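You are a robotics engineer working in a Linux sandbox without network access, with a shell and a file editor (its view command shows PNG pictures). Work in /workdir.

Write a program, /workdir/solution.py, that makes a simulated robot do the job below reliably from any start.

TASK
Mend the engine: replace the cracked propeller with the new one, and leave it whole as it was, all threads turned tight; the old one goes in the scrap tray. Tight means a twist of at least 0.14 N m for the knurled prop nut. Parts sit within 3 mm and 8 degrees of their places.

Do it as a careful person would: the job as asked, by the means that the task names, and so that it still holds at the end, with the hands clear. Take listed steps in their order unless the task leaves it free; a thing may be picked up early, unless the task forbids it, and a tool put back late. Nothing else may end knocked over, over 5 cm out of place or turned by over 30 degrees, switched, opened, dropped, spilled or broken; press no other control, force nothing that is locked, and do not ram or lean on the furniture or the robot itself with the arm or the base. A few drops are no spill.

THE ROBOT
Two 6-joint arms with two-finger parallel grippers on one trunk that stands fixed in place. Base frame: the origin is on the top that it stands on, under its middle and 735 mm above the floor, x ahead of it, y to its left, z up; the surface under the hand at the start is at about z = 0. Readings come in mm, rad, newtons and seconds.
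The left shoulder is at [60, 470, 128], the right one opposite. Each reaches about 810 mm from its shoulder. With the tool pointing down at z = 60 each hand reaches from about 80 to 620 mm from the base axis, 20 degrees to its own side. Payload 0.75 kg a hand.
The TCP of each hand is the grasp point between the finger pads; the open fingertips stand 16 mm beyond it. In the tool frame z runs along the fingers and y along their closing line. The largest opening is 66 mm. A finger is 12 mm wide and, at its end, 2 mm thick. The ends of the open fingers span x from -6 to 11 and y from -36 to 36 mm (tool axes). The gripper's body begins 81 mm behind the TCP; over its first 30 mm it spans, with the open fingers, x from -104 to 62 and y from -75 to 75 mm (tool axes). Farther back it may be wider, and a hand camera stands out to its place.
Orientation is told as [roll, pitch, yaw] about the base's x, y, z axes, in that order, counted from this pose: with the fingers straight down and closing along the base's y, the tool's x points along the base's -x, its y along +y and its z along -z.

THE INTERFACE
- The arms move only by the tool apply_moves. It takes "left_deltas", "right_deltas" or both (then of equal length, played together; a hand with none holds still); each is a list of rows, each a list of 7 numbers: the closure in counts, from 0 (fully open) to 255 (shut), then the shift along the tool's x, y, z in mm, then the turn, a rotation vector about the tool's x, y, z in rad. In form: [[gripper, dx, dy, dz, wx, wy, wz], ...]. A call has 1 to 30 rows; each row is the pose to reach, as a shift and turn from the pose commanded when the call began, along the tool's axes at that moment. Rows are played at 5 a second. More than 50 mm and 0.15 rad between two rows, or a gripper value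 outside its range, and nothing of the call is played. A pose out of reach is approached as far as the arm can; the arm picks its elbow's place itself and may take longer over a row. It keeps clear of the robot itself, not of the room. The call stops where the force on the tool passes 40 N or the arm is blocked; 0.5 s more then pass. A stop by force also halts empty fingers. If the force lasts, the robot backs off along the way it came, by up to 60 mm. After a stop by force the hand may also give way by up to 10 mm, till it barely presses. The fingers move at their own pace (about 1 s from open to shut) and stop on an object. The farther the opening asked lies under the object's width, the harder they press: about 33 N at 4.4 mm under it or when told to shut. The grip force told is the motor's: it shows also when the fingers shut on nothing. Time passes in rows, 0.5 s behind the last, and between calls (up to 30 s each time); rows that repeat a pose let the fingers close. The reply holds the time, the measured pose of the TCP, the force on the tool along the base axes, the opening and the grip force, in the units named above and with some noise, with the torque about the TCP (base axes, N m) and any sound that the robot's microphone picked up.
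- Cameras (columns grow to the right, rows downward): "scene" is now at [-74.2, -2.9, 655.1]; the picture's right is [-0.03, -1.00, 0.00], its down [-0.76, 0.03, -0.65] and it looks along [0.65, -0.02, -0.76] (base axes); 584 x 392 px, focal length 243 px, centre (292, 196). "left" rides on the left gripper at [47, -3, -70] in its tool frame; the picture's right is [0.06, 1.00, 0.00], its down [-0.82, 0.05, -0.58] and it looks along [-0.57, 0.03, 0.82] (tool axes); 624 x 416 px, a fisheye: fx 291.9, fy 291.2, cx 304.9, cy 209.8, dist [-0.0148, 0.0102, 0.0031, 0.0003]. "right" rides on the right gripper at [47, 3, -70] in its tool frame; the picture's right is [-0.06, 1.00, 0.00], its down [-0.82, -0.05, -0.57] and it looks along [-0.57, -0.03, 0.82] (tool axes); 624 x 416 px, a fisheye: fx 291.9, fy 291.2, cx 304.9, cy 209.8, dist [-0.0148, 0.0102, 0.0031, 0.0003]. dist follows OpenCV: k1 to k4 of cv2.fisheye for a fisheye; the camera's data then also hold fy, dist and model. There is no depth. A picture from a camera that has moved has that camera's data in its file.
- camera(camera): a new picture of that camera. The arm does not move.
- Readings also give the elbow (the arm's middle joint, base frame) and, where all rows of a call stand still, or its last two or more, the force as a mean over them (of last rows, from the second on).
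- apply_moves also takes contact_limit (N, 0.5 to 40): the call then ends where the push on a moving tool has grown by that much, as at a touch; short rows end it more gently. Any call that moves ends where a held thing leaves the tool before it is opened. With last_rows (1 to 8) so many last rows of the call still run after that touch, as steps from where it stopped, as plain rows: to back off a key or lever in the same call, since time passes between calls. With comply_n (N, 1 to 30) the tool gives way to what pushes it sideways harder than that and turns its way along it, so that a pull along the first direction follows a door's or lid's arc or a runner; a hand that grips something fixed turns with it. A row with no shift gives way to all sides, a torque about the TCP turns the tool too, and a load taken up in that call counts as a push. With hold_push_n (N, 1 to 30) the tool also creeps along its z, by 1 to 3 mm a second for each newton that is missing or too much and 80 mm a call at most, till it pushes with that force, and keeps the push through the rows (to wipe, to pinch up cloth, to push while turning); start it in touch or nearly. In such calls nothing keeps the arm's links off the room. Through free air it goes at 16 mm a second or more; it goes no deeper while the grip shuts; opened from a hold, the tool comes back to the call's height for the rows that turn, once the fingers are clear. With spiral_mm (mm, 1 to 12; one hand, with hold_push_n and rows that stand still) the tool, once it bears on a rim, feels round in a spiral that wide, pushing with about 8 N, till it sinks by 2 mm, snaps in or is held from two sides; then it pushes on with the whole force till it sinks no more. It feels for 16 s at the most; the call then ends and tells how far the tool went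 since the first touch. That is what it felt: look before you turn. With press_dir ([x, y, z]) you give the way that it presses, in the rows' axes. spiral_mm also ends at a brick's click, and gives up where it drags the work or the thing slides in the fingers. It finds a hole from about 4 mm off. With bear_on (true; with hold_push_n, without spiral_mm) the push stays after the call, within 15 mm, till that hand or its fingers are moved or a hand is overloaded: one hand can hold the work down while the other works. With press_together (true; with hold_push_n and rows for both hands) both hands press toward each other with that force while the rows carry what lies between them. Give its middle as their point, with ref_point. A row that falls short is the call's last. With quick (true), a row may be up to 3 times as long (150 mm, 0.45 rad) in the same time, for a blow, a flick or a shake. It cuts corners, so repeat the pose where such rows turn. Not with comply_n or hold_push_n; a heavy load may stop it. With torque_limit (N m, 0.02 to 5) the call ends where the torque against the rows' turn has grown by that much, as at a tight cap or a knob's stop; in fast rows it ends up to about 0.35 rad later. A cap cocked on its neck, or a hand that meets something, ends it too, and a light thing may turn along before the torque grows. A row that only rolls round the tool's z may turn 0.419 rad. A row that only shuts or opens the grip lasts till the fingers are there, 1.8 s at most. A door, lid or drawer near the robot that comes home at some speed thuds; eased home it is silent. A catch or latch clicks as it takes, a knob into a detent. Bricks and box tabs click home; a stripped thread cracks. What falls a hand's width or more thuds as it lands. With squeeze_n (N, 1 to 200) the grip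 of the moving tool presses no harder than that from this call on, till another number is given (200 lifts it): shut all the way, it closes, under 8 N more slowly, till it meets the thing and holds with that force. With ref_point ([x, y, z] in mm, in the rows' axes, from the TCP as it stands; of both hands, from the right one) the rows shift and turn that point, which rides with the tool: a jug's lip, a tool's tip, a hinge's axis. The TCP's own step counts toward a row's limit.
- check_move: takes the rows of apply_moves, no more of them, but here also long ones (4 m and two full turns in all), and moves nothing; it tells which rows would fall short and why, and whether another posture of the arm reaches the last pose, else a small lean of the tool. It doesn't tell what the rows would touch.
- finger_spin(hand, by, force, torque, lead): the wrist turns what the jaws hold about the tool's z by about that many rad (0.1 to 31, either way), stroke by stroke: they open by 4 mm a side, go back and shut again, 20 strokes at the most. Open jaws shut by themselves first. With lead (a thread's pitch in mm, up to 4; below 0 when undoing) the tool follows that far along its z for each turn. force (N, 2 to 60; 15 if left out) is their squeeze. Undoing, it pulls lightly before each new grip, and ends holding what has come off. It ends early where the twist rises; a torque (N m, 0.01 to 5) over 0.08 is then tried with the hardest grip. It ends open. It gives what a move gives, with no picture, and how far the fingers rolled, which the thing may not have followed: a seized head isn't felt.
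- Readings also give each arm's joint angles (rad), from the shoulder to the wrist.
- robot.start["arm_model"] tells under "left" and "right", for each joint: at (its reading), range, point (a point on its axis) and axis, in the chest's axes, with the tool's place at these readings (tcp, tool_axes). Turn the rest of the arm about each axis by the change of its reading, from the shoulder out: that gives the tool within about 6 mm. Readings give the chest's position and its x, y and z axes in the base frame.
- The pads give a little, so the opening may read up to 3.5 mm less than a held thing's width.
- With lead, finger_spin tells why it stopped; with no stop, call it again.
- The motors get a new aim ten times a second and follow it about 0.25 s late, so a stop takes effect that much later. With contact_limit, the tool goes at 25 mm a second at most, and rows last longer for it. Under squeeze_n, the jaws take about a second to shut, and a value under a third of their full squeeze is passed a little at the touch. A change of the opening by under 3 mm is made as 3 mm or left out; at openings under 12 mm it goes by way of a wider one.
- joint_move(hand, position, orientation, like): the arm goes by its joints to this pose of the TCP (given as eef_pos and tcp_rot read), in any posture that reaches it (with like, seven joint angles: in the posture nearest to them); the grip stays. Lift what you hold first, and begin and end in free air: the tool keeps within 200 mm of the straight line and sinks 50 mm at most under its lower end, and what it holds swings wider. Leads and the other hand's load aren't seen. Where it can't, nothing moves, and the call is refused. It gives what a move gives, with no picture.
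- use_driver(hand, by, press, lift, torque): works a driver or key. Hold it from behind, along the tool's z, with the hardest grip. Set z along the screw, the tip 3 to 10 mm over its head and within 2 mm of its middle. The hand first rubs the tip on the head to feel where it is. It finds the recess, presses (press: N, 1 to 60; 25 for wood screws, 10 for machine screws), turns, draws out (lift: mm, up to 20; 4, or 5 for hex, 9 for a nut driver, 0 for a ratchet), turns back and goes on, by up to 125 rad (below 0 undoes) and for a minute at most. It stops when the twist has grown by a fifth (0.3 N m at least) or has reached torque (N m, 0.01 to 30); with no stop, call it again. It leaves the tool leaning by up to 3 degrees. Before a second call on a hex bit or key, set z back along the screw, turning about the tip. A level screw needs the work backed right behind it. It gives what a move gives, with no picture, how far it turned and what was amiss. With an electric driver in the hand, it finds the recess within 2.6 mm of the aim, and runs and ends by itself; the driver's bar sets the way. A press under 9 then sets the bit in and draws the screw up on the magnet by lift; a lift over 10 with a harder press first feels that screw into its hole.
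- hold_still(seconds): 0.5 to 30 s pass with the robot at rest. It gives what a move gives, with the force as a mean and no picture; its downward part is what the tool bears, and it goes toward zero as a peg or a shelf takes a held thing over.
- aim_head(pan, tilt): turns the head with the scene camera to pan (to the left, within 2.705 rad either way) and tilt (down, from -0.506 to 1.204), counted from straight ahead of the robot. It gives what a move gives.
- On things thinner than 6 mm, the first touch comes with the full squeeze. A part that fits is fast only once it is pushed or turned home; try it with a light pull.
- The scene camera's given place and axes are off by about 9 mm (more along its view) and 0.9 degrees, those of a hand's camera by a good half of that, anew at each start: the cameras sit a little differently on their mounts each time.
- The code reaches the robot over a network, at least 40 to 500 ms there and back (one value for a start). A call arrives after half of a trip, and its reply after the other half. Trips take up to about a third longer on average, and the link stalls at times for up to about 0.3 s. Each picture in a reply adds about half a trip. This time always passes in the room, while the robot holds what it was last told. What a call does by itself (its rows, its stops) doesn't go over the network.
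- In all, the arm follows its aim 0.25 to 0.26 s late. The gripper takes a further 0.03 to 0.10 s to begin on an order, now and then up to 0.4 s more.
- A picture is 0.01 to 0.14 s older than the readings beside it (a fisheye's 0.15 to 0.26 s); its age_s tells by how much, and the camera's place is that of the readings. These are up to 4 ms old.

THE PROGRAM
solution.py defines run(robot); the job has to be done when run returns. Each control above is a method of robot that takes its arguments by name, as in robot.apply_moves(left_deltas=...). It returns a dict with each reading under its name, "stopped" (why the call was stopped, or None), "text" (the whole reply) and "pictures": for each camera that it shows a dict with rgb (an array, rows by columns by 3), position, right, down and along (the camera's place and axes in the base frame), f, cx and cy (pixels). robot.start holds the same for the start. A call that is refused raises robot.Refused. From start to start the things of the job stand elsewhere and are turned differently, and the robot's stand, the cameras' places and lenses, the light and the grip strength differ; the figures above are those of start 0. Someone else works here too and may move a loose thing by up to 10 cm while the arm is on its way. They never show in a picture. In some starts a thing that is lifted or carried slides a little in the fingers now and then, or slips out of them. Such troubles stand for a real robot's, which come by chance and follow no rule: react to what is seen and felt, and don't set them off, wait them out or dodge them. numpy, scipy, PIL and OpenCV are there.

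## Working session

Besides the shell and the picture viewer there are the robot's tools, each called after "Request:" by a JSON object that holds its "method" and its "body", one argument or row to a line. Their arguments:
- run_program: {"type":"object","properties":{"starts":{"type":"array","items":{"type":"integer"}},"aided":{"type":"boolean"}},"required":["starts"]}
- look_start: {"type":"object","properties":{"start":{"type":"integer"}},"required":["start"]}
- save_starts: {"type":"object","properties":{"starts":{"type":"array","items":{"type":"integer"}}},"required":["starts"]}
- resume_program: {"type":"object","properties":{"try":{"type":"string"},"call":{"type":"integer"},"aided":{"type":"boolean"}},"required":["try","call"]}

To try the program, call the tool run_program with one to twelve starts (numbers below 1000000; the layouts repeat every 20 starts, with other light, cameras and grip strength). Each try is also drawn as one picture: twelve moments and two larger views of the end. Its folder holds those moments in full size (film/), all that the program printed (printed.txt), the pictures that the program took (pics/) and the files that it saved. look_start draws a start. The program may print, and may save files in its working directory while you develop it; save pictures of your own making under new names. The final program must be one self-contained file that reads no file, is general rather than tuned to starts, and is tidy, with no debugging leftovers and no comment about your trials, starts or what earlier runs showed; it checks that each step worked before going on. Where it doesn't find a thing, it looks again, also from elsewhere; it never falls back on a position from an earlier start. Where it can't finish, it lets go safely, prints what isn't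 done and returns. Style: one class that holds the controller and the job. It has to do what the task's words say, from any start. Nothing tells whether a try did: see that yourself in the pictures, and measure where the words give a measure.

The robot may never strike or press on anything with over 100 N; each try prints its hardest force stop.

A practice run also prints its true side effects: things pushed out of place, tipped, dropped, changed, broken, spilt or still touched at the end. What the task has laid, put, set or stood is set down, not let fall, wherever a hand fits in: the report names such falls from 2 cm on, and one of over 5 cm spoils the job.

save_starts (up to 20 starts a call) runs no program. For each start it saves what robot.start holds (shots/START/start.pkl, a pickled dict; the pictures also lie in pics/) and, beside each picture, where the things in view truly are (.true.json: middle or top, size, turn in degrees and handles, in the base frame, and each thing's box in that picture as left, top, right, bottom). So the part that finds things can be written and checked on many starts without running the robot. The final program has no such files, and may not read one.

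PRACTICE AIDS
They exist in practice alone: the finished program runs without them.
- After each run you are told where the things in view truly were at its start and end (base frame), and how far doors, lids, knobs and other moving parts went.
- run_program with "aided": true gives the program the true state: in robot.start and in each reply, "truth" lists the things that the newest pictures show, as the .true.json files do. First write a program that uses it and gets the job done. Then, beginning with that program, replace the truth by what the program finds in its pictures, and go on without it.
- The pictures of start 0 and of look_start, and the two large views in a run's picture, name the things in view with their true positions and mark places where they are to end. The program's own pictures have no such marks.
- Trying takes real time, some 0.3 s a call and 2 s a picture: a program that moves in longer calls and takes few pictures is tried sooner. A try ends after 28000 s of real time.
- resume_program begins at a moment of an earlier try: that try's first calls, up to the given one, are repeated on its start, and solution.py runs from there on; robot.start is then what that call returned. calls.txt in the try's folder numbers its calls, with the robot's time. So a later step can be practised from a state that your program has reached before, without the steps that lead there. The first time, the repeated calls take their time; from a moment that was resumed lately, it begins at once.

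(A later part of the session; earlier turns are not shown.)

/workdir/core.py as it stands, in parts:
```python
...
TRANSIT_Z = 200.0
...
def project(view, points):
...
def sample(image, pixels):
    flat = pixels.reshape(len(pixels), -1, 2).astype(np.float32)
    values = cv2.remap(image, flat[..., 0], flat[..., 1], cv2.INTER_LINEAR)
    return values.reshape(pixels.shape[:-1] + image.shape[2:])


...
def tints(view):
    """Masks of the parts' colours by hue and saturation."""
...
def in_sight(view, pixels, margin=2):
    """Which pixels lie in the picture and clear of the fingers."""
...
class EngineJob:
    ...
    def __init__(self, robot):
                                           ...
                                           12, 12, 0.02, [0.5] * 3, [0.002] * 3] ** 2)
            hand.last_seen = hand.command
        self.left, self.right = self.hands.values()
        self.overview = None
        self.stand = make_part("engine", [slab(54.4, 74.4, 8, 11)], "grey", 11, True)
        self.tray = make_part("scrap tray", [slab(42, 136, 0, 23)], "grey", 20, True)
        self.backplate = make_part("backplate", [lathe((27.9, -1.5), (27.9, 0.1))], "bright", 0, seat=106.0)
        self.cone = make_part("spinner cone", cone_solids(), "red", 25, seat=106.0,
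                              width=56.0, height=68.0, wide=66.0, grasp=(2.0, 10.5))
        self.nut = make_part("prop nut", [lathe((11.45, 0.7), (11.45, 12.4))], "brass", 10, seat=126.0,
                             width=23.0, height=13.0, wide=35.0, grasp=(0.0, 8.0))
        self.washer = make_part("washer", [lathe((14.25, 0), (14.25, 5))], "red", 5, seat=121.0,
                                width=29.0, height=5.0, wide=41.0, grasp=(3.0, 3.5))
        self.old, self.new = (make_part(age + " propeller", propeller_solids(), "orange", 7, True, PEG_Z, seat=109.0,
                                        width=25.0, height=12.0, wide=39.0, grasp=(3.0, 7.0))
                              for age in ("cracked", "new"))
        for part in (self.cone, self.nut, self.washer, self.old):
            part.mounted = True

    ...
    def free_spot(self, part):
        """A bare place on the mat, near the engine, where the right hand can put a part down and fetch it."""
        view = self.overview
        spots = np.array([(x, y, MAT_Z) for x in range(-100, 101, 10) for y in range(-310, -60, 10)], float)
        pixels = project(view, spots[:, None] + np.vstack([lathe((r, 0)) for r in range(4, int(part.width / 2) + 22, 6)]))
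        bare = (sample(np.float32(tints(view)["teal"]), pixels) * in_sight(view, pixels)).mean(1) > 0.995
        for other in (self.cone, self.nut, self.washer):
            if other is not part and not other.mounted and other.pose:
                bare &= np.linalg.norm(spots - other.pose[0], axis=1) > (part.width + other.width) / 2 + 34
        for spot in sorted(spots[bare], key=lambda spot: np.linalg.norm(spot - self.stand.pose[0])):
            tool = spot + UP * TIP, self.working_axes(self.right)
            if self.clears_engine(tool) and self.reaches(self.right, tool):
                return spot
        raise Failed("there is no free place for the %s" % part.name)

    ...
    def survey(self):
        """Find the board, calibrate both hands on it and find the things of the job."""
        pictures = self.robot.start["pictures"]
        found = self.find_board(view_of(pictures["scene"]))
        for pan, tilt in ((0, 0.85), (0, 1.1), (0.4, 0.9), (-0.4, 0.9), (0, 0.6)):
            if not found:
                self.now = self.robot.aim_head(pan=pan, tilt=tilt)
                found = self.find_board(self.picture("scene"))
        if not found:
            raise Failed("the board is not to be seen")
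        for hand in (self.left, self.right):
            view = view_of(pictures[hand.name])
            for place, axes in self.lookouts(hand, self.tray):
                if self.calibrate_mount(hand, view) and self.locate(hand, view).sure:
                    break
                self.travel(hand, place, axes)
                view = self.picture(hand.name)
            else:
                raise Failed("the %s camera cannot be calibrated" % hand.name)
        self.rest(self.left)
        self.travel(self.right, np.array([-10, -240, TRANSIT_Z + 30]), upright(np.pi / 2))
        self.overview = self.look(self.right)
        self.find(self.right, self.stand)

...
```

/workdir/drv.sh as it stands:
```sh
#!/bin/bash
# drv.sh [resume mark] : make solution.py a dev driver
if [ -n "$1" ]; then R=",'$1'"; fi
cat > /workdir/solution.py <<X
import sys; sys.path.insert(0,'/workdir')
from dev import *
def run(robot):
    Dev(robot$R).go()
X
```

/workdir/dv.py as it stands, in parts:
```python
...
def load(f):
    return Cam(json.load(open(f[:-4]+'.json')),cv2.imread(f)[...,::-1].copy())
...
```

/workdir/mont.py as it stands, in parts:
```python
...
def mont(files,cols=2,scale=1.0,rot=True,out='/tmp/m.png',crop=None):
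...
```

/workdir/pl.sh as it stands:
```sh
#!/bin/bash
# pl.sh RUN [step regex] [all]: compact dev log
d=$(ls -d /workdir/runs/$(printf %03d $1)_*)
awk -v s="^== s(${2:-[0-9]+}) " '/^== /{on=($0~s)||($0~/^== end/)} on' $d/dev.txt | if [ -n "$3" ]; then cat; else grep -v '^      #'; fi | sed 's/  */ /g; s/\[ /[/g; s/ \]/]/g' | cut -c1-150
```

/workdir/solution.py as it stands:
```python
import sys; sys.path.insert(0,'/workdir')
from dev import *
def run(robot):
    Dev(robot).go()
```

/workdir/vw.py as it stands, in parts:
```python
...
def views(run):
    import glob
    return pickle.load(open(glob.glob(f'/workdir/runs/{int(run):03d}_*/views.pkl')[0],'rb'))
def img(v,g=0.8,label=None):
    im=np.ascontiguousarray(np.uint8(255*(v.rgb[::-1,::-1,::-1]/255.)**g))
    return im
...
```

```bash
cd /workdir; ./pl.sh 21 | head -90
```

```text
== s0 #0 t0 find the things
 view0 #0 l sup93 sur [-13. -14.9 2.7] tool [-42.7 135.7 282.3]
 view1 #0 r sup133 sur [-14.3 -15.3 0.8] tool [-116.9 -126.6 301.6]
 view2 #3 r sup98 sur [0.6 -2. -0.1] tool [-8.4 -240. 225.2]
 view3 #4 r sup90 sur [0.1 -0.1 0.] tool [-8.3 -240.1 225.2]
 see engine True [-40.2 -1.1 12.] y-0.0 
== s1 #4 t8 take the spinner cone off
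 view4 #7 r sup68 sur [1.2 -1.9 -0.3] tool [-38.9 -1.2 200.5]
 see spinner cone True [-40.2 -0.6 105.6] y0.4 | stand [-40.3 -0.8 12.] y0.4
 lower True [-39.9 -0.5 105.1] goal [-40.2 -0.6 105.6] drag 2.0
 !! #27 None ['heard: pop']
 view5 #37 r sup53 sur [0.3 0.3 -0.4] tool [-41. -235.6 77.4]
 held [1.8 -0.1 20.4] world [-40.9 -237.1 57.] y1.4 tilt [-0.2 -1.1]
 lower False [-39.7 -240. 11.7] goal [-40. -240. 9.] drag 2.7
 view6 #71 r sup85 sur [-0.1 -0. 0.3] tool [-41.3 -239.1 106.3]
 see spinner cone True [-39.8 -240.3 12.] y0.3 
== s2 #71 t95 unscrew the nut
 view7 #76 r sup54 sur [0.3 -0.1 0.] tool [-39.7 -1.9 182.9]
 see prop nut True [-40.6 -1.3 126.] y0.3 | stand [-40.1 -1.1 12.] y0.3
 lower True [-39.8 -1.7 147.9] goal [-40.1 -1.1 150.] drag 2.6
 view8 #89 r sup52 sur [-0.3 0.6 -0.2] tool [-40.9 -1. 147.3]
 see prop nut True [-40.8 -0.7 126.6] y0.5 | stand [-39.8 -0.9 12.] y0.5
 view9 #101 r sup55 sur [-0.2 0.4 0.] tool [-39.3 -2.1 149.7]
 see prop nut True [-41.1 -0.6 127.7] y0.2 | stand [-40. -0.8 12.] y0.2
 view10 #111 r sup57 sur [-0.1 -0.1 0.] tool [-40.9 -0.5 150.7]
 see prop nut True [-40.8 -0.5 128.2] y0.4 | stand [-39.9 -0.7 12.] y0.4
 view11 #120 r sup57 sur [-0.1 0.1 -0.1] tool [-38.7 0.7 149.]
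 see prop nut True [-40.8 -0.5 128.8] y0.4 | stand [-39.9 -0.6 12.] y0.4
 view12 #126 r sup55 sur [0.1 -0. 0.2] tool [-39.6 -0.4 148.7]
 see prop nut True [-41. -0.1 130.2] y0.4 | stand [-39.8 -0.7 12.] y0.4
 view13 #131 r sup58 sur [0.1 0. -0.1] tool [-39.9 -0.5 147.1]
 see prop nut True [-41. -0.3 130.7] y0.4 | stand [-39.9 -0.7 12.] y0.4
 view14 #137 r sup52 sur [-0.1 -0.1 -0.2] tool [-39.1 -0.9 148.9]
 see prop nut True [-40.9 -0.3 131.2] y0.5 | stand [-39.8 -0.6 12.] y0.5
 view15 #146 r sup52 sur [0. 0.2 0.1] tool [-40.2 -0. 149.7]
 see prop nut True [-41.1 -0.3 132.1] y0.6 | stand [-39.9 -0.6 12.] y0.6
 view16 #153 r sup55 sur [0.1 -0.1 0.1] tool [-40.9 0.1 154.8]
 see prop nut True [-41. -0.4 133.] y0.4 | stand [-40. -0.8 12.] y0.4
 view17 #160 r sup55 sur [-0.1 -0.1 0.2] tool [-40.3 -1.4 150.2]
 see prop nut True [-41. -0.5 133.8] y0.6 | stand [-39.9 -0.9 12.] y0.6
 view18 #175 r sup58 sur [0.1 0.1 -0.2] tool [-40.6 -0.2 156.5]
 see prop nut True [-40.7 -0. 134.2] y0.3 | stand [-39.8 -0.6 12.] y0.3
== s3 #181 t266 take the nut off
 view19 #184 r sup53 sur [0.2 -0.5 0.2] tool [-39.2 -0.2 200.5]
 see prop nut True [-40.8 -1. 134.4] y-0.2 | stand [-40.3 -0.9 12.] y-0.2
 lower True [-40.4 -1.4 133.9] goal [-40.8 -1. 134.4] drag 3.4
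 view20 #202 r sup46 sur [-0.2 0.4 -0.1] tool [32.2 -266.8 74.3]
 held [-1.4 -0.1 19.6] world [32.3 -265.3 54.7] y-0.1 tilt [-0.8 -0.8]
 lower False [29.6 -270.2 11.4] goal [30. -270. 9.] drag 2.5
 view21 #225 r sup43 sur [0.1 -0.1 0.3] tool [28.5 -271.4 46.7]
 see prop nut True [28.5 -270.7 12.] y-0.6 
== s4 #225 t321 take the washer off
 view22 #230 r sup61 sur [0.2 -0.6 -0.2] tool [-41.9 3.5 164.9]
 see washer True [-40.3 -0.4 120.7] y0.2 | stand [-40. -0.8 12.] y0.2
 lower True [-39.6 -1.7 120.9] goal [-40.3 -0.4 120.7] drag 2.1
== end #244 t347 real 528
```

```bash
cd /workdir; ls runs/021_start0/pics | wc -l; head -8 runs/021_start0/calls.txt | cut -c1-150; ls -la --time-style=full-iso runs/021_start0/*.pkl | awk '{print $7,$9}' | cut -c1-60; python - <<'E'
from vw import *
v=views(21)[2]
xs,ys=np.meshgrid(np.arange(-160,161,.5),np.arange(60,-361,-.5)); px=project(v,np.stack([xs,ys,xs*0+12],-1))
im=sample(v.rgb,px)[...,::-1].copy(); ok=(sample(np.float32(tints(v)['teal']),px)>.99)&in_sight(v,px); im[~ok]=im[~ok]//2+np.uint8([100,0,100])
mont([cv2.resize(im,None,fx=.6,fy=.6),img(v)],2)
E
```

```text
48
1 4.1 s apply_moves
2 7.6 s apply_moves
3 7.8 s camera
4 8.2 s camera
5 10.4 s apply_moves
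6 13.1 s apply_moves
7 13.3 s camera
8 15.0 s apply_moves
00:12:35.544363364 runs/021_start0/log.pkl
00:03:48.028226025 runs/021_start0/s0.pkl
00:03:58.775920343 runs/021_start0/s1.pkl
00:05:54.197471998 runs/021_start0/s2.pkl
00:10:28.609483572 runs/021_start0/s3.pkl
00:12:04.665487623 runs/021_start0/s4.pkl
00:12:35.541488926 runs/021_start0/views.pkl
```

View /tmp/m.png

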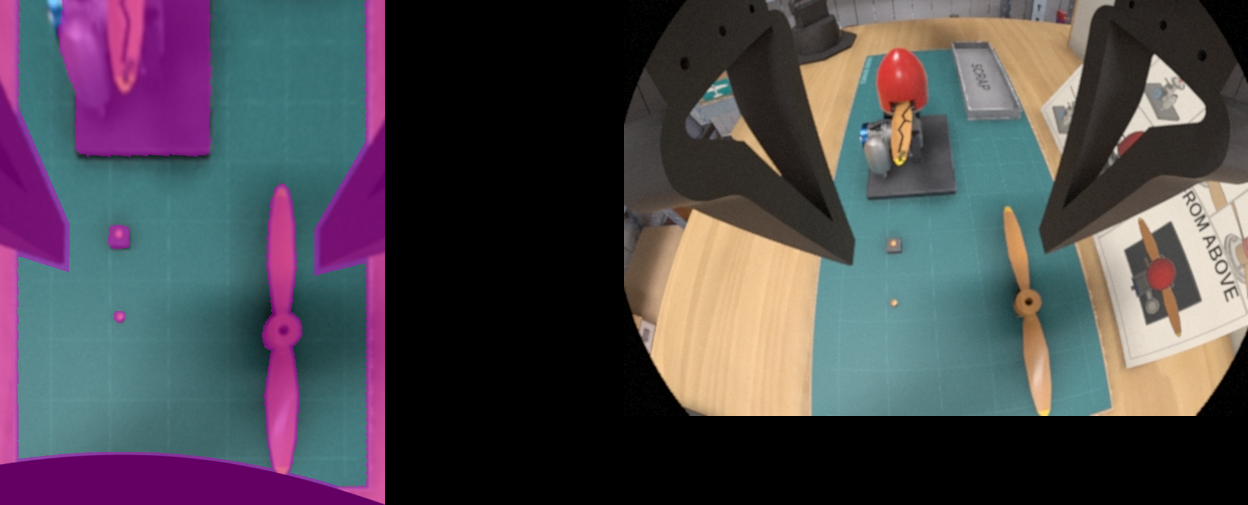

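```bash
cd /workdir; python - <<'E'
s=open('core.py').read()
s=s.replace("wide=66.0, grasp=(2.0, 10.5))","wide=66.0, grasp=(2.0, 10.5), spot=(-80, -280))")
s=s.replace("wide=35.0, grasp=(0.0, 8.0))","wide=35.0, grasp=(0.0, 8.0), spot=(0, -230))")
s=s.replace("wide=41.0, grasp=(3.0, 3.5))","wide=41.0, grasp=(3.0, 3.5), spot=(0, -290))")
s=s.replace("wide=39.0, grasp=(3.0, 7.0))","wide=39.0, grasp=(3.0, 7.0), spot=(40, -220))")
s=s.replace("key=lambda spot: np.linalg.norm(spot - self.stand.pose[0]))","key=lambda spot: np.linalg.norm(spot[:2] - part.spot))")
s=s.replace("A bare place on the mat, near the engine, where","A bare place on the mat where")
s=s.replace("np.array([-10, -240, TRANSIT_Z + 30])","np.array([-10, -275, TRANSIT_Z + 30])")
open('core.py','w').write(s)
E
```

```text
(no output)
```

Request:
{"method": "run_program", "body": {
  "starts": [1,2,3,4]
}}

```text
start 1: the program ran to its end; ended at 1179 s after 703 calls; force stops 0; side effects: none; picture: runs/022_start1/film.png
truly, at the start (base frame, mm): engine stand middle [328.0, -20.0, 77.0], turned -90.0 degrees; new propeller middle [440.0, -240.0, 26.0], turned -90.0 degrees; spinner cone middle [330.0, -20.0, 140.0], turned -90.0 degrees; cracked propeller middle [330.0, -20.0, 115.0], turned -90.0 degrees; scrap tray top [460.0, 185.0, 16.0], turned -90.0 degrees; teal project board middle [370.0, -20.0, 14.0], turned -90.0 degrees; scrap tray middle [460.0, 185.0, 23.0], turned -90.0 degrees; engine leaflet middle [641.0, -49.0, 133.0], turned -89.0 degrees
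truly, at the end (base frame, mm): engine stand middle [325.0, -26.0, 77.0], turned -90.0 degrees; new propeller middle [327.0, -26.0, 115.0], turned -90.0 degrees; spinner cone middle [327.0, -26.0, 140.0], turned -89.0 degrees; cracked propeller middle [460.0, 183.0, 22.0], turned -90.0 degrees; scrap tray top [459.0, 186.0, 16.0], turned -90.0 degrees; scrap tray middle [459.0, 186.0, 23.0], turned -90.0 degrees; teal project board middle [370.0, -20.0, 14.0], turned -90.0 degrees; engine leaflet middle [641.0, -49.0, 133.0], turned -89.0 degrees
The engine is mended.

start 2: the program ran to its end; ended at 981 s after 732 calls; force stops 0; side effects: none; picture: runs/022_start2/film.png
truly, at the start (base frame, mm): engine stand middle [328.0, -70.0, 77.0], turned -90.0 degrees; new propeller middle [440.0, -290.0, 26.0], turned -90.0 degrees; spinner cone middle [330.0, -70.0, 140.0], turned -90.0 degrees; cracked propeller middle [330.0, -70.0, 115.0], turned -90.0 degrees; scrap tray top [460.0, 135.0, 16.0], turned -90.0 degrees; teal project board middle [370.0, -70.0, 14.0], turned -90.0 degrees; scrap tray middle [460.0, 135.0, 23.0], turned -90.0 degrees; engine leaflet middle [644.0, -190.0, 133.0], turned -89.0 degrees
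truly, at the end (base frame, mm): engine stand middle [328.0, -71.0, 77.0], turned -90.0 degrees; new propeller middle [330.0, -71.0, 115.0], turned -90.0 degrees; prop washer middle [330.0, -71.0, 124.0], turned -90.0 degrees; knurled prop nut middle [330.0, -71.0, 133.0], turned -154.0 degrees; spinner cone middle [289.0, -351.0, 46.0], turned -90.0 degrees; cracked propeller middle [459.0, 140.0, 22.0], turned -89.0 degrees; scrap tray top [454.0, 138.0, 16.0], turned -90.0 degrees; scrap tray middle [454.0, 138.0, 23.0], turned -90.0 degrees; teal project board middle [370.0, -70.0, 14.0], turned -90.0 degrees; engine leaflet middle [644.0, -190.0, 133.0], turned -89.0 degrees
Trying again: the fingers missed the prop nut
Trying again: cannot get over the spinner cone
Trying again: cannot get over the spinner cone
Trying again: cannot get over the spinner cone
Trying again: cannot get over the spinner cone
Trying again: cannot get over the spinner cone
Stopped: gave up on the spinner cone. Not done: put the spinner cone on; take the hands away.

start 3: the program ran to its end; ended at 897 s after 698 calls; force stops 0; side effects: none; picture: runs/022_start3/film.png
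truly, at the start (base frame, mm): engine stand middle [332.0, -56.0, 77.0], turned -89.0 degrees; new propeller middle [448.0, -274.0, 26.0], turned -89.0 degrees; spinner cone middle [334.0, -56.0, 140.0], turned -89.0 degrees; cracked propeller middle [334.0, -56.0, 115.0], turned -89.0 degrees; scrap tray top [460.0, 151.0, 16.0], turned -89.0 degrees; teal project board middle [374.0, -55.0, 14.0], turned -89.0 degrees; scrap tray middle [460.0, 151.0, 23.0], turned -89.0 degrees; engine leaflet middle [643.0, -70.0, 133.0], turned -90.0 degrees
truly, at the end (base frame, mm): engine stand middle [326.0, -67.0, 77.0], turned -93.0 degrees; new propeller middle [328.0, -68.0, 115.0], turned -93.0 degrees; prop washer middle [329.0, -68.0, 124.0], turned -70.0 degrees; knurled prop nut middle [328.0, -67.0, 133.0], turned 157.0 degrees; spinner cone middle [299.0, -337.0, 46.0], turned -89.0 degrees; cracked propeller middle [458.0, 148.0, 22.0], turned -89.0 degrees; scrap tray top [457.0, 152.0, 16.0], turned -89.0 degrees; scrap tray middle [457.0, 152.0, 23.0], turned -89.0 degrees; teal project board middle [374.0, -55.0, 14.0], turned -89.0 degrees; engine leaflet middle [643.0, -70.0, 133.0], turned -90.0 degrees; drone prop middle [296.0, 659.0, 219.0], turned -7.0 degrees; drone prop middle [410.0, 664.0, 219.0], turned 1.0 degrees
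Trying again: cannot get over the spinner cone
Trying again: cannot get over the spinner cone
Trying again: cannot get over the spinner cone
Trying again: cannot get over the spinner cone
Trying again: cannot get over the spinner cone
Stopped: gave up on the spinner cone. Not done: put the spinner cone on; take the hands away.

start 4: the program ran to its end; ended at 1033 s after 712 calls; force stops 0; side effects: none; picture: runs/022_start4/film.png
truly, at the start (base frame, mm): engine stand middle [328.0, -20.0, 77.0], turned -90.0 degrees; new propeller middle [440.0, -240.0, 26.0], turned -90.0 degrees; spinner cone middle [330.0, -20.0, 140.0], turned -90.0 degrees; cracked propeller middle [330.0, -20.0, 115.0], turned -90.0 degrees; scrap tray top [460.0, 185.0, 16.0], turned -90.0 degrees; teal project board middle [370.0, -20.0, 14.0], turned -90.0 degrees; scrap tray middle [460.0, 185.0, 23.0], turned -90.0 degrees; engine leaflet middle [643.0, -20.0, 133.0], turned -90.0 degrees
truly, at the end (base frame, mm): engine stand middle [324.0, -27.0, 77.0], turned -91.0 degrees; new propeller middle [326.0, -28.0, 115.0], turned -91.0 degrees; spinner cone middle [326.0, -27.0, 140.0], turned -90.0 degrees; cracked propeller middle [458.0, 181.0, 22.0], turned -88.0 degrees; scrap tray top [454.0, 187.0, 16.0], turned -89.0 degrees; scrap tray middle [454.0, 187.0, 23.0], turned -89.0 degrees; teal project board middle [370.0, -20.0, 14.0], turned -90.0 degrees; engine leaflet middle [643.0, -20.0, 133.0], turned -90.0 degrees
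The engine is mended.
```

```bash
cd /workdir; sed -i 's|^d=.*|d=$(ls -d /workdir/runs/$(printf %03d ${1%%:*})_start${1#*:})|' pl.sh; grep -h "^== end" runs/022_*/dev.txt; ./pl.sh 22:2 10 all | head -24; ./pl.sh 22:3 10 all | head -12; grep "^==" runs/022_start3/dev.txt | cut -c1-60
```

```text
== end #703 t1179 real 1854
== end #732 t981 real 1586
== end #698 t897 real 1472
== end #712 t1033 real 1662
== s10 #681 t931 put the spinner cone on
 #682 r [-40.7 -1.1 190.3] cz-0 Fz 1.5 Tz 0.04 op 66.0 
 #683 r [-70.8 -277.5 198.9] cz1 Fz 1.9 Tz -0.04 op 66.0 
 #684 r [-70.5 -278.9 140.] cz-4 Fz 2.6 Tz 0.03 op 66.0 
 view61 #685 r sup93 sur [0. 0.2 -0.1] tool [-70.5 -278.7 139.9]
 see spinner cone True [-81.3 -280.7 12.] y-0.0 
 #686 r [-71. -279. 138.8] cz-2 Fz 3.1 Tz -0.01 op 66.0 
 view62 #687 r sup93 sur [-0.2 -0.2 -0.2] tool [-71.2 -279.2 138.6]
 see spinner cone True [-81.3 -280.8 12.] y-0.0 
 #688 r [-71.4 -279.3 138.4] cz-2 Fz 2.9 Tz 0.02 op 66.0 
 view63 #689 r sup97 sur [0.1 0.1 0.] tool [-71.3 -279.2 138.5]
 see spinner cone True [-81.3 -280.8 12.] y-0.0 
 #690 r [-71.5 -279.3 138.2] cz-2 Fz 2.3 Tz 0.01 op 66.0 
 view64 #691 r sup97 sur [-0. 0.1 0.] tool [-71.5 -279.2 138.2]
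 see spinner cone True [-81.3 -280.7 12.] y-0.0 
 SETBACK cannot get over the spinner cone
 #692 r [-64.4 -279.9 194.2] cz6 Fz -4.5 Tz -0.02 op 66.0 
 #693 r [-64.2 -279.8 194.7] cz5 Fz -3.7 Tz -0.02 op 66.0 
 #694 r [-70.4 -277.9 139.5] cz-3 Fz 3.5 Tz 0.0 op 66.0 
 view65 #695 r sup96 sur [0.1 0. -0.] tool [-70.3 -277.8 139.5]
 see spinner cone True [-81.3 -280.8 12.] y-0.0 
 #696 r [-71. -278. 138.3] cz-2 Fz 3.5 Tz -0.04 op 66.0 
 view66 #697 r sup95 sur [-0.1 -0.2 0.] tool [-71. -278.2 138.3]
 see spinner cone True [-81.2 -280.7 12.] y-0.0 
== s10 #647 t851 put the spinner cone on
 #648 r [-45.2 -10.3 189.1] cz1 Fz 2.1 Tz -0.02 op 66.0 
 #649 r [-70. -278. 198.9] cz1 Fz 2.6 Tz 0.01 op 66.0 
 #650 r [-69.8 -278.6 139.9] cz-3 Fz 3.1 Tz -0.01 op 66.0 
 view59 #651 r sup95 sur [-0.2 0. -0.2] tool [-70. -278.5 139.7]
 see spinner cone True [-80.3 -280.4 12.] y0.2 
 #652 r [-70.1 -278.5 139.5] cz-3 Fz 2.3 Tz 0.01 op 66.0 
 view60 #653 r sup99 sur [-0. -0.1 -0.2] tool [-70.2 -278.6 139.3]
 see spinner cone True [-80.3 -280.3 12.] y0.2 
 #654 r [-70.4 -278.7 139.] cz-2 Fz 3.5 Tz -0.02 op 66.0 
 view61 #655 r sup94 sur [0. -0. -0.] tool [-70.4 -278.7 139.]
 see spinner cone True [-80.3 -280.4 12.] y0.2 
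== s0 #0 t0 find the things
== s1 #4 t7 take the spinner cone off
== s2 #73 t94 unscrew the nut
== s3 #160 t233 take the nut off
== s4 #205 t287 take the washer off
== s5 #256 t351 put the cracked propeller in the scrap tray
== s6 #343 t457 put the new propeller on
== s7 #422 t547 put the washer on
== s8 #490 t626 put the nut on
== s9 #556 t701 tighten the nut
== s10 #647 t851 put the spinner cone on
== end #698 t897 real 1472
```

View /workdir/runs/022_start1/film.png

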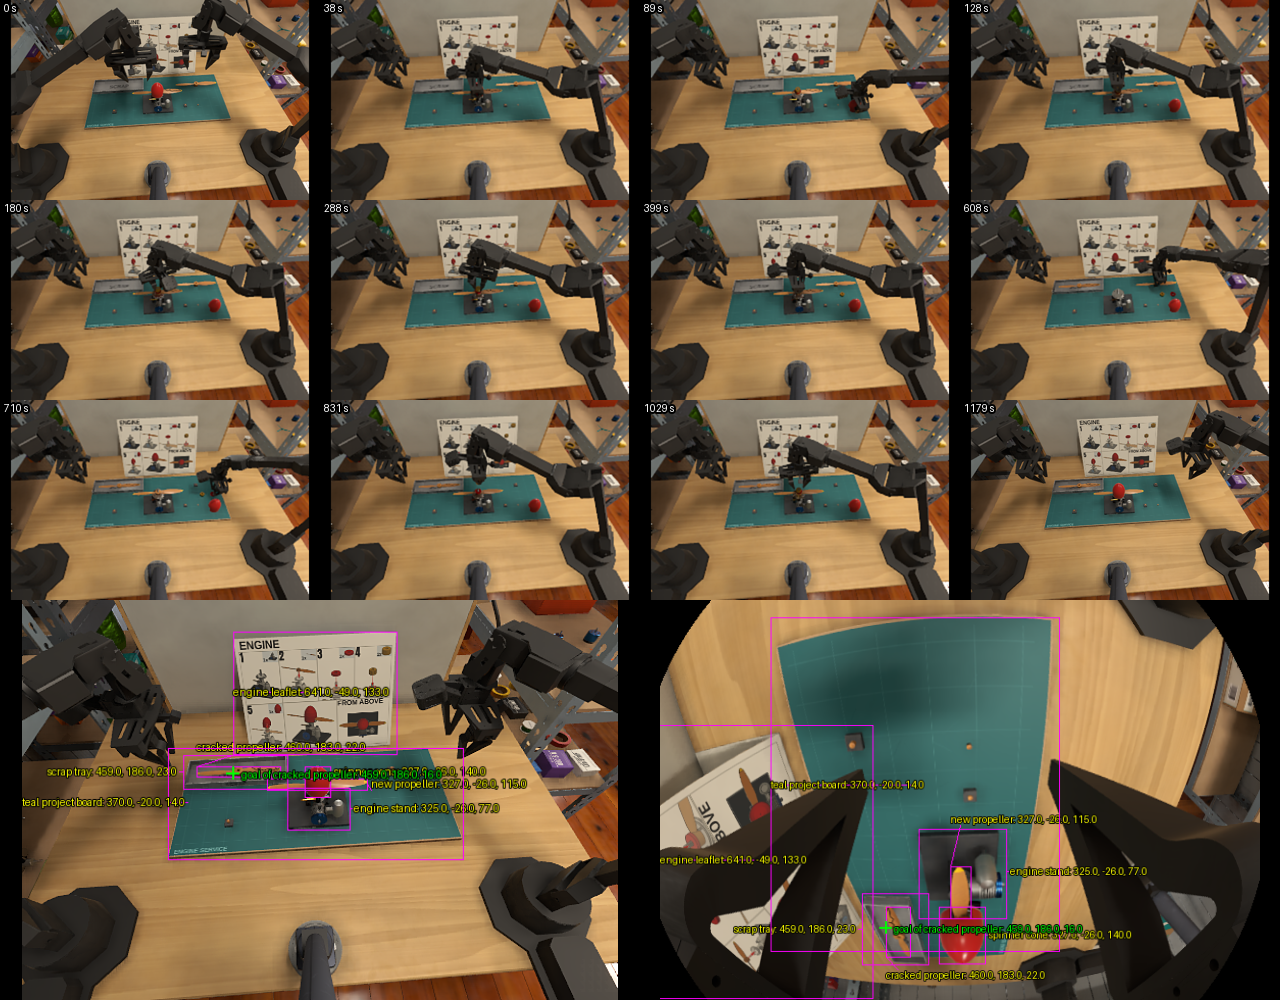

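```bash
cd /workdir; cat > summ.py <<'E'
import sys,glob,re
for d in sorted(glob.glob('/workdir/runs/%03d_*'%int(sys.argv[1])),key=lambda d:int(d.split('start')[1])):
    try: L=open(d+'/dev.txt').read().split('\n')
    except: print(d,'no log'); continue
    out=[]; st=''; last=''
    for l in L:
        m=re.search(r'(?:stand|see engine True) \[\s*(\S+)\s+(\S+)\s+\S+\s*\] y(\S+)',l)
        if m: st=tuple(map(float,m.groups()))
        if l.startswith('=='):
            if st and (not last or max(abs(a-b) for a,b in zip(st,last))>1.5): out.append('(%.0f,%.0f,%.0f°)'%st); last=st
            out.append(l.split()[1] if 'end' not in l else l[3:])
        elif 'FEEL' in l: out.append('FEEL')
        elif 'SETBACK' in l: out.append('<'+l.strip()[8:60]+'>')
        elif '!!' in l and not re.search('pop|snap|torque against',l): out.append(re.sub(' +',' ',l)[3:70])
        elif re.search(r'see .* False',l): out.append('miss:'+l.split()[1]+l.split()[2][:4])
    print(d.split('start')[1]+':',' '.join(out)[:int(sys.argv[2]) if len(sys.argv)>2 else 600])
E
python summ.py 22; ./pl.sh 22:3 9 all | grep -v "view" | tail -42
```

```text
1: s0 (-40,-2,-0°) s1 s2 (-42,-4,1°) s3 s4 s5 s6 s7 s8 s9  #598 stopped in row 23 (right hand): the torque grew by the amount (-44,-7,-0°) s10 miss:engineFals s11 end #703 t1179 real 1854
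2: s0 (-40,-2,0°) s1 s2 (-39,1,0°) s3 s4 s5 s6 s7 s8 <the fingers missed the prop nut> FEEL s9  #670 stopped in row 11 (right hand): the torque grew by the amount (-40,-1,-1°) s10 <cannot get over the spinner cone> <cannot get over the spinner cone> <cannot get over the spinner cone> <cannot get over the spinner cone> <cannot get over the spinner cone> end #732 t981 real 1586
3: s0 (-40,-3,0°) s1 (-40,-1,0°) s2 s3 s4 s5 s6 s7 s8 FEEL s9  #634 stopped in row 14 (right hand): the torque grew by the amount (-46,-11,-4°) s10 <cannot get over the spinner cone> <cannot get over the spinner cone> <cannot get over the spinner cone> <cannot get over the spinner cone> <cannot get over the spinner cone> end #698 t897 real 1472
4: s0 (-40,-3,-0°) s1 (-40,-1,-0°) s2 s3 s4 s5 s6 s7 s8 s9  #613 stopped in row 26 (right hand): the torque grew by the amount (-43,-6,-2°) s10 miss:engineFals s11 end #712 t1033 real 1662
 #609 r [-43.6 -7. 148.4] cz8 Fz -1.8 Tz -0.04 op 35.1 
 #610 r [-43.8 -6.7 148.] cz8 Fz -0.7 Tz -0.04 op 35.1 
 see prop nut True [-43. -6.5 130.1] y-2.9 | stand [-43.4 -6.8 12.] y-2.9
 #612 r [-44. -7.1 148.1] cz9 Fz -0.9 Tz -0.02 op 35.1 
 #613 r [-44.8 -7.3 148.4] cz9 Fz 0.0 Tz 0.04 op 21.3 
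 #614 r [-42.7 -9.9 147.8] cz9 Fz -0.2 Tz 0.07 op 21.3 {'torque_limit': 0.1}
 #615 r [-44.4 -8.5 148.2] cz9 Fz -2.6 Tz 0.09 op 35.1 
 #616 r [-44. -6.6 150.9] cz6 Fz 0.8 Tz -0.03 op 35.1 
 see prop nut True [-44.3 -9.1 129.2] y-3.9 | stand [-44.6 -9.2 12.] y-3.9
 #618 r [-44.3 -7.3 148.6] cz8 Fz 0.1 Tz -0.02 op 35.1 
 #619 r [-44.6 -8.1 147.8] cz9 Fz 1.7 Tz -0.04 op 35.1 
 #620 r [-44.7 -8.2 148.1] cz9 Fz 0.6 Tz -0.05 op 35.1 
 #621 r [-44.7 -8.3 148.3] cz10 Fz -1.5 Tz 0.02 op 35.1 
 #622 r [-45.1 -9.1 149.1] cz9 Fz 1.8 Tz -0.03 op 35.1 
 #623 r [-44.8 -9.3 149.2] cz9 Fz 1.0 Tz -0.01 op 21.3 
 #624 r [-44.4 -11. 148.4] cz10 Fz -0.7 Tz 0.08 op 21.3 {'torque_limit': 0.1}
 #625 r [-44.4 -10.9 148.8] cz9 Fz -2.6 Tz 0.03 op 35.1 
 #626 r [-44.9 -11.1 149.8] cz8 Fz -2.8 Tz -0.01 op 35.1 
 see prop nut True [-44.7 -10.5 129.] y-4.6 | stand [-45.4 -10.8 12.] y-4.6
 #628 r [-45.2 -10.7 150.3] cz8 Fz 0.1 Tz -0.01 op 21.3 
 #629 r [-44.9 -10.8 149.6] cz9 Fz 0.0 Tz 0.02 op 21.3 {'torque_limit': 0.1}
 #630 r [-45. -10.8 149.9] cz9 Fz -0.6 Tz -0.01 op 35.1 
 #631 r [-45.1 -10.9 150.5] cz8 Fz -1.9 Tz -0.03 op 35.1 
 see prop nut True [-44.8 -10.6 128.] y-4.6 | stand [-45.4 -11. 12.] y-4.6
 #633 r [-44.9 -11.1 150.7] cz8 Fz 0.5 Tz 0.01 op 21.3 
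 !! #634 stopped in row 14 (right hand): the torque grew by the amount asked; the commanded pose is now the measured one ['stopped in row 14 (right ha
 #634 r [-45.6 -11.3 150.1] cz0 Fz -0.6 Tz -0.22 op 21.3 {'torque_limit': 0.1}
 #635 r [-45.7 -11.3 150.1] cz0 Fz 0.0 Tz 0.13 op 21.3 
 #636 r [-45.6 -11.3 150.1] cz0 Fz 0.0 Tz 0.24 op 21.3 
 #637 r [-45.6 -11.3 150.1] cz0 Fz 2.3 Tz 0.26 op 21.3 
 #638 r [-45.6 -11.3 150.1] cz0 Fz 2.8 Tz 0.25 op 21.3 
 #639 r [-45.6 -11.3 150.1] cz0 Fz 3.1 Tz 0.36 op 21.3 
 draw_up True friction 0.06
 #640 r [-45.7 -10.8 150.] cz0 Fz 2.0 Tz 0.03 op 35.1 
 #641 r [-46.5 -12.1 151.] cz4 Fz -3.9 Tz 0.02 op 35.1 
 #642 r [-45.9 -11.6 157.] cz3 Fz -4.2 Tz 0.01 op 35.1 
 #643 r [-45.5 -11. 164.2] cz1 Fz -3.6 Tz 0.0 op 35.1 
 #644 r [-45.9 -12. 202.4] cz-2 Fz -5.1 Tz -0.02 op 35.1 
 #645 r [-44.9 -10.2 200.] cz-0 Fz 1.3 Tz 0.0 op 35.1 
 #646 r [-44.7 -10.1 190.2] cz-0 Fz 3.2 Tz -0.01 op 35.1 
 see prop nut True [-46.2 -11.3 125.9] y-4.2 | stand [-45.8 -11.3 12.] y-4.2
== end #698 t897 real 1472
```

```bash
cd /workdir; ./pl.sh 22:2 8 all | awk '/SETBACK/{exit} {print}' | tail -9; ./pl.sh 22:2 8 all | grep -B12 -A16 FEEL | grep -v view; ./pl.sh 22:3 8 all | grep -B9 -A12 FEEL | grep -v view
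```

```text
 #521 r [0.4 -239.9 41.4] cz-4 Fz 3.8 Tz 0.06 op 34.8 
 #522 r [0.4 -239.8 39.3] cz-4 Fz 3.7 Tz 0.07 op 34.8 
 #523 r [0.5 -239.6 37.5] cz-4 Fz 3.3 Tz 0.04 op 34.8 
 #524 r [-0.3 -240.1 35.3] cz-4 Fz 3.5 Tz 0.05 op 34.8 
 #525 r [-0. -239.4 33.4] cz-4 Fz 4.0 Tz 0.06 op 34.8 
 #526 r [-0.5 -240. 31.6] cz-4 Fz 3.4 Tz 0.06 op 34.8 
 lower True [-0.4 -239.8 12.6] goal [0.2 -239.9 12.] drag 3.5
 #527 r [-1.3 -240.2 29.8] cz-2 Fz 0.5 Tz -0.02 op 0.0 
 #528 r [-1. -240. 29.5] cz-2 Fz 2.5 Tz 0.05 op 35.0 
 held [-2. 0.2 17.7] world [-39.1 0.7 151.5] y0.4 tilt [-0.2 -1.3]
 see engine True [-39.2 0.9 12.] y-0.7 
 #571 r [-40.1 -1.3 148.9] cz-0 Fz -4.3 Tz 0.01 op 21.4 
 #572 r [-40. -0.8 146.4] cz0 Fz -3.0 Tz 0.04 op 21.4 
 #573 r [-39.5 -0.1 145.7] cz-1 Fz -2.4 Tz 0.02 op 21.4 
 #574 r [-39.9 0.9 141.6] cz1 Fz -3.3 Tz 0.0 op 21.4 
 #575 r [-39.6 2. 141.4] cz-1 Fz 4.1 Tz 0.01 op 21.4 
 #576 r [-39.4 2.1 141.3] cz-3 Fz 11.1 Tz -0.04 op 21.4 
 lower False [-39.4 2.1 141.3] goal [-39.2 0.9 131.] drag -3.3
 held [-2.1 0.2 17.6] world [-39.3 2.2 141.4] y-0.5 tilt [-0.3 -1.4]
 see engine True [-39.3 1.1 12.] y-0.4 
 FEEL
 held [-2.1 0.2 17.7] world [-39.2 2.2 141.3] y-0.6 tilt [-0.4 -1.1]
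 see engine True [-39.2 1.1 12.] y-0.5 
 #579 r [-39.3 2.1 141.2] cz-3 Fz 3.7 Tz -0.02 op 21.4 
 #580 r [-39.9 0.5 137.8] cz-0 Fz -3.4 Tz 0.02 op 21.4 
 #581 r [-39.9 0.6 136.7] cz-1 Fz -0.6 Tz 0.03 op 21.4 
 #582 r [-39.5 0.9 135.5] cz-2 Fz 0.9 Tz -0.01 op 21.4 
 lower False [-39.5 0.9 135.5] goal [-39.2 1.1 131.] drag -3.3
 held [-1.9 0.1 17.7] world [-39.3 0.7 135.8] y-0.6 tilt [-0.5 -0.4]
 see engine True [-39.3 1. 12.] y-0.7 
 #584 r [-39.4 0.6 135.4] cz0 Fz -3.0 Tz -0.01 op 21.4 
 #585 r [-39. 0.3 153.2] cz0 Fz -1.7 Tz 0.0 op 34.5 
 #586 r [-38. 0. 157.8] cz1 Fz -3.1 Tz -0.03 op 34.5 
 #587 r [-38.7 -1.2 160.5] cz3 Fz -3.7 Tz 0.01 op 34.5 
 #588 r [-38.3 -0.6 166.9] cz2 Fz -4.2 Tz -0.01 op 34.5 
 #534 r [-40.8 -1.1 143.7] cz-4 Fz 0.1 Tz 0.01 op 22.6 
 #535 r [-40. -0. 143.4] cz-5 Fz 3.2 Tz 0.01 op 22.6 
 #536 r [-40. -0.1 142.1] cz-6 Fz 12.1 Tz 0.0 op 22.6 
 #537 r [-40.1 -0.1 142.1] cz-8 Fz 11.2 Tz -0.02 op 22.6 
 #538 r [-40.1 -0.2 142.] cz-10 Fz 12.8 Tz 0.01 op 22.6 
 lower False [-40.1 -0.2 142.] goal [-41.1 -1.6 131.] drag -1.6
 held [0.1 0.1 18.8] world [-40.3 -0.2 142.1] y0.0 tilt [-0.4 -0.2]
 see engine True [-41. -1.4 12.] y0.2 
 FEEL
 held [0.1 0.1 18.9] world [-40.4 -0.2 142.] y-0.2 tilt [-0.2 0.2]
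 see engine True [-41.1 -1.4 12.] y0.3 
 #541 r [-40.5 -0.2 142.] cz-11 Fz 15.9 Tz 0.0 op 22.6 
 #542 r [-40.6 -0.3 142.] cz-11 Fz 15.9 Tz 0.02 op 22.6 
 #543 r [-42. -2. 136.5] cz-5 Fz 4.1 Tz -0.02 op 22.6 
 #544 r [-41.9 -2.6 134.3] cz-5 Fz 6.3 Tz 0.0 op 22.6 
 #545 r [-41.9 -2.7 134.3] cz-7 Fz 7.6 Tz 0.0 op 22.6 
 #546 r [-41.8 -2.7 134.2] cz-9 Fz 10.7 Tz -0.04 op 22.4 
 lower False [-41.8 -2.7 134.2] goal [-41.1 -1.4 131.] drag -1.6
 held [-0.5 0. 18.6] world [-41.7 -2. 134.4] y-0.1 tilt [-0.2 -3.5]
```

```bash
cd /workdir; ./pl.sh 22:2 8 | head -12; ./pl.sh 22:1 10 | tail -22 | grep -v "^ view"; python - <<'E'
import pickle,glob
from vw import *
V=pickle.load(open('runs/022_start2/views.pkl','rb')); a=[v for v in V if 505<v.n<535]
W=pickle.load(open('runs/022_start1/views.pkl','rb')); b=[v for v in W if v.holding=='spinner cone'][1:3]
mont([img(v) for v in a[-2:]+b],2,0.9)
E
```

```text
== s8 #508 t675 put the nut on
 view41 #513 r sup57 sur [-0.4 -0.4 -0.2] tool [0.7 -238. 83.]
 see prop nut True [0.2 -239.9 12.] y-0.6 
 lower True [-0.4 -239.8 12.6] goal [0.2 -239.9 12.] drag 3.5
 SETBACK the fingers missed the prop nut
 view42 #532 r sup56 sur [0.1 0.5 0.3] tool [1.2 -238.6 83.4]
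 see prop nut True [-3.9 -174.2 12.] y-0.6 
 view43 #536 r sup59 sur [0. -0.2 -0.3] tool [-3. -173.8 83.7]
 see prop nut True [-4. -174. 12.] y-0.6 
 lower True [-3.7 -174.8 11.8] goal [-4. -174. 12.] drag 3.6
 view44 #559 r sup50 sur [-0. -0. -0.2] tool [-40.6 -1.4 199.2]
 held [-2.2 0.2 18.2] world [-40.8 1. 181.1] y0.1 tilt [0.3 -3.2]
== s10 #611 t1036 put the spinner cone on
 see spinner cone True [-80.4 -279.9 12.] y0.1 
 lower True [-80.9 -279.8 12.2] goal [-80.4 -279.9 12.] drag 2.9
 held [1.1 -0.2 24.6] world [-43.9 -6.5 178.2] y0.9 tilt [-0.4 3.5]
 see engine True [-43.4 -7. 12.] y0.5 
 lower True [-44. -6.6 142.2] goal [-43.4 -7. 142.] drag 3.0
 held [2.4 -0. 22.1] world [-44.6 -8. 144.6] y0.8 tilt [-0. -4.]
 see engine False [-43.4 -7. 12.] y0.5 
 lower False [-43.3 -6.4 106.7] goal [-43.4 -7. 103.] drag 2.4
 held [2.7 0.1 22.1] world [-43.7 -6.6 106.8] y-0.5 tilt [0.2 0.4]
 !! #685 None ['heard: snap']
 see spinner cone True [-43.6 -6.8 105.4] y-0.2 | stand [-43.6 -7. 12.] y-0.2
== end #703 t1179 real 1854
```

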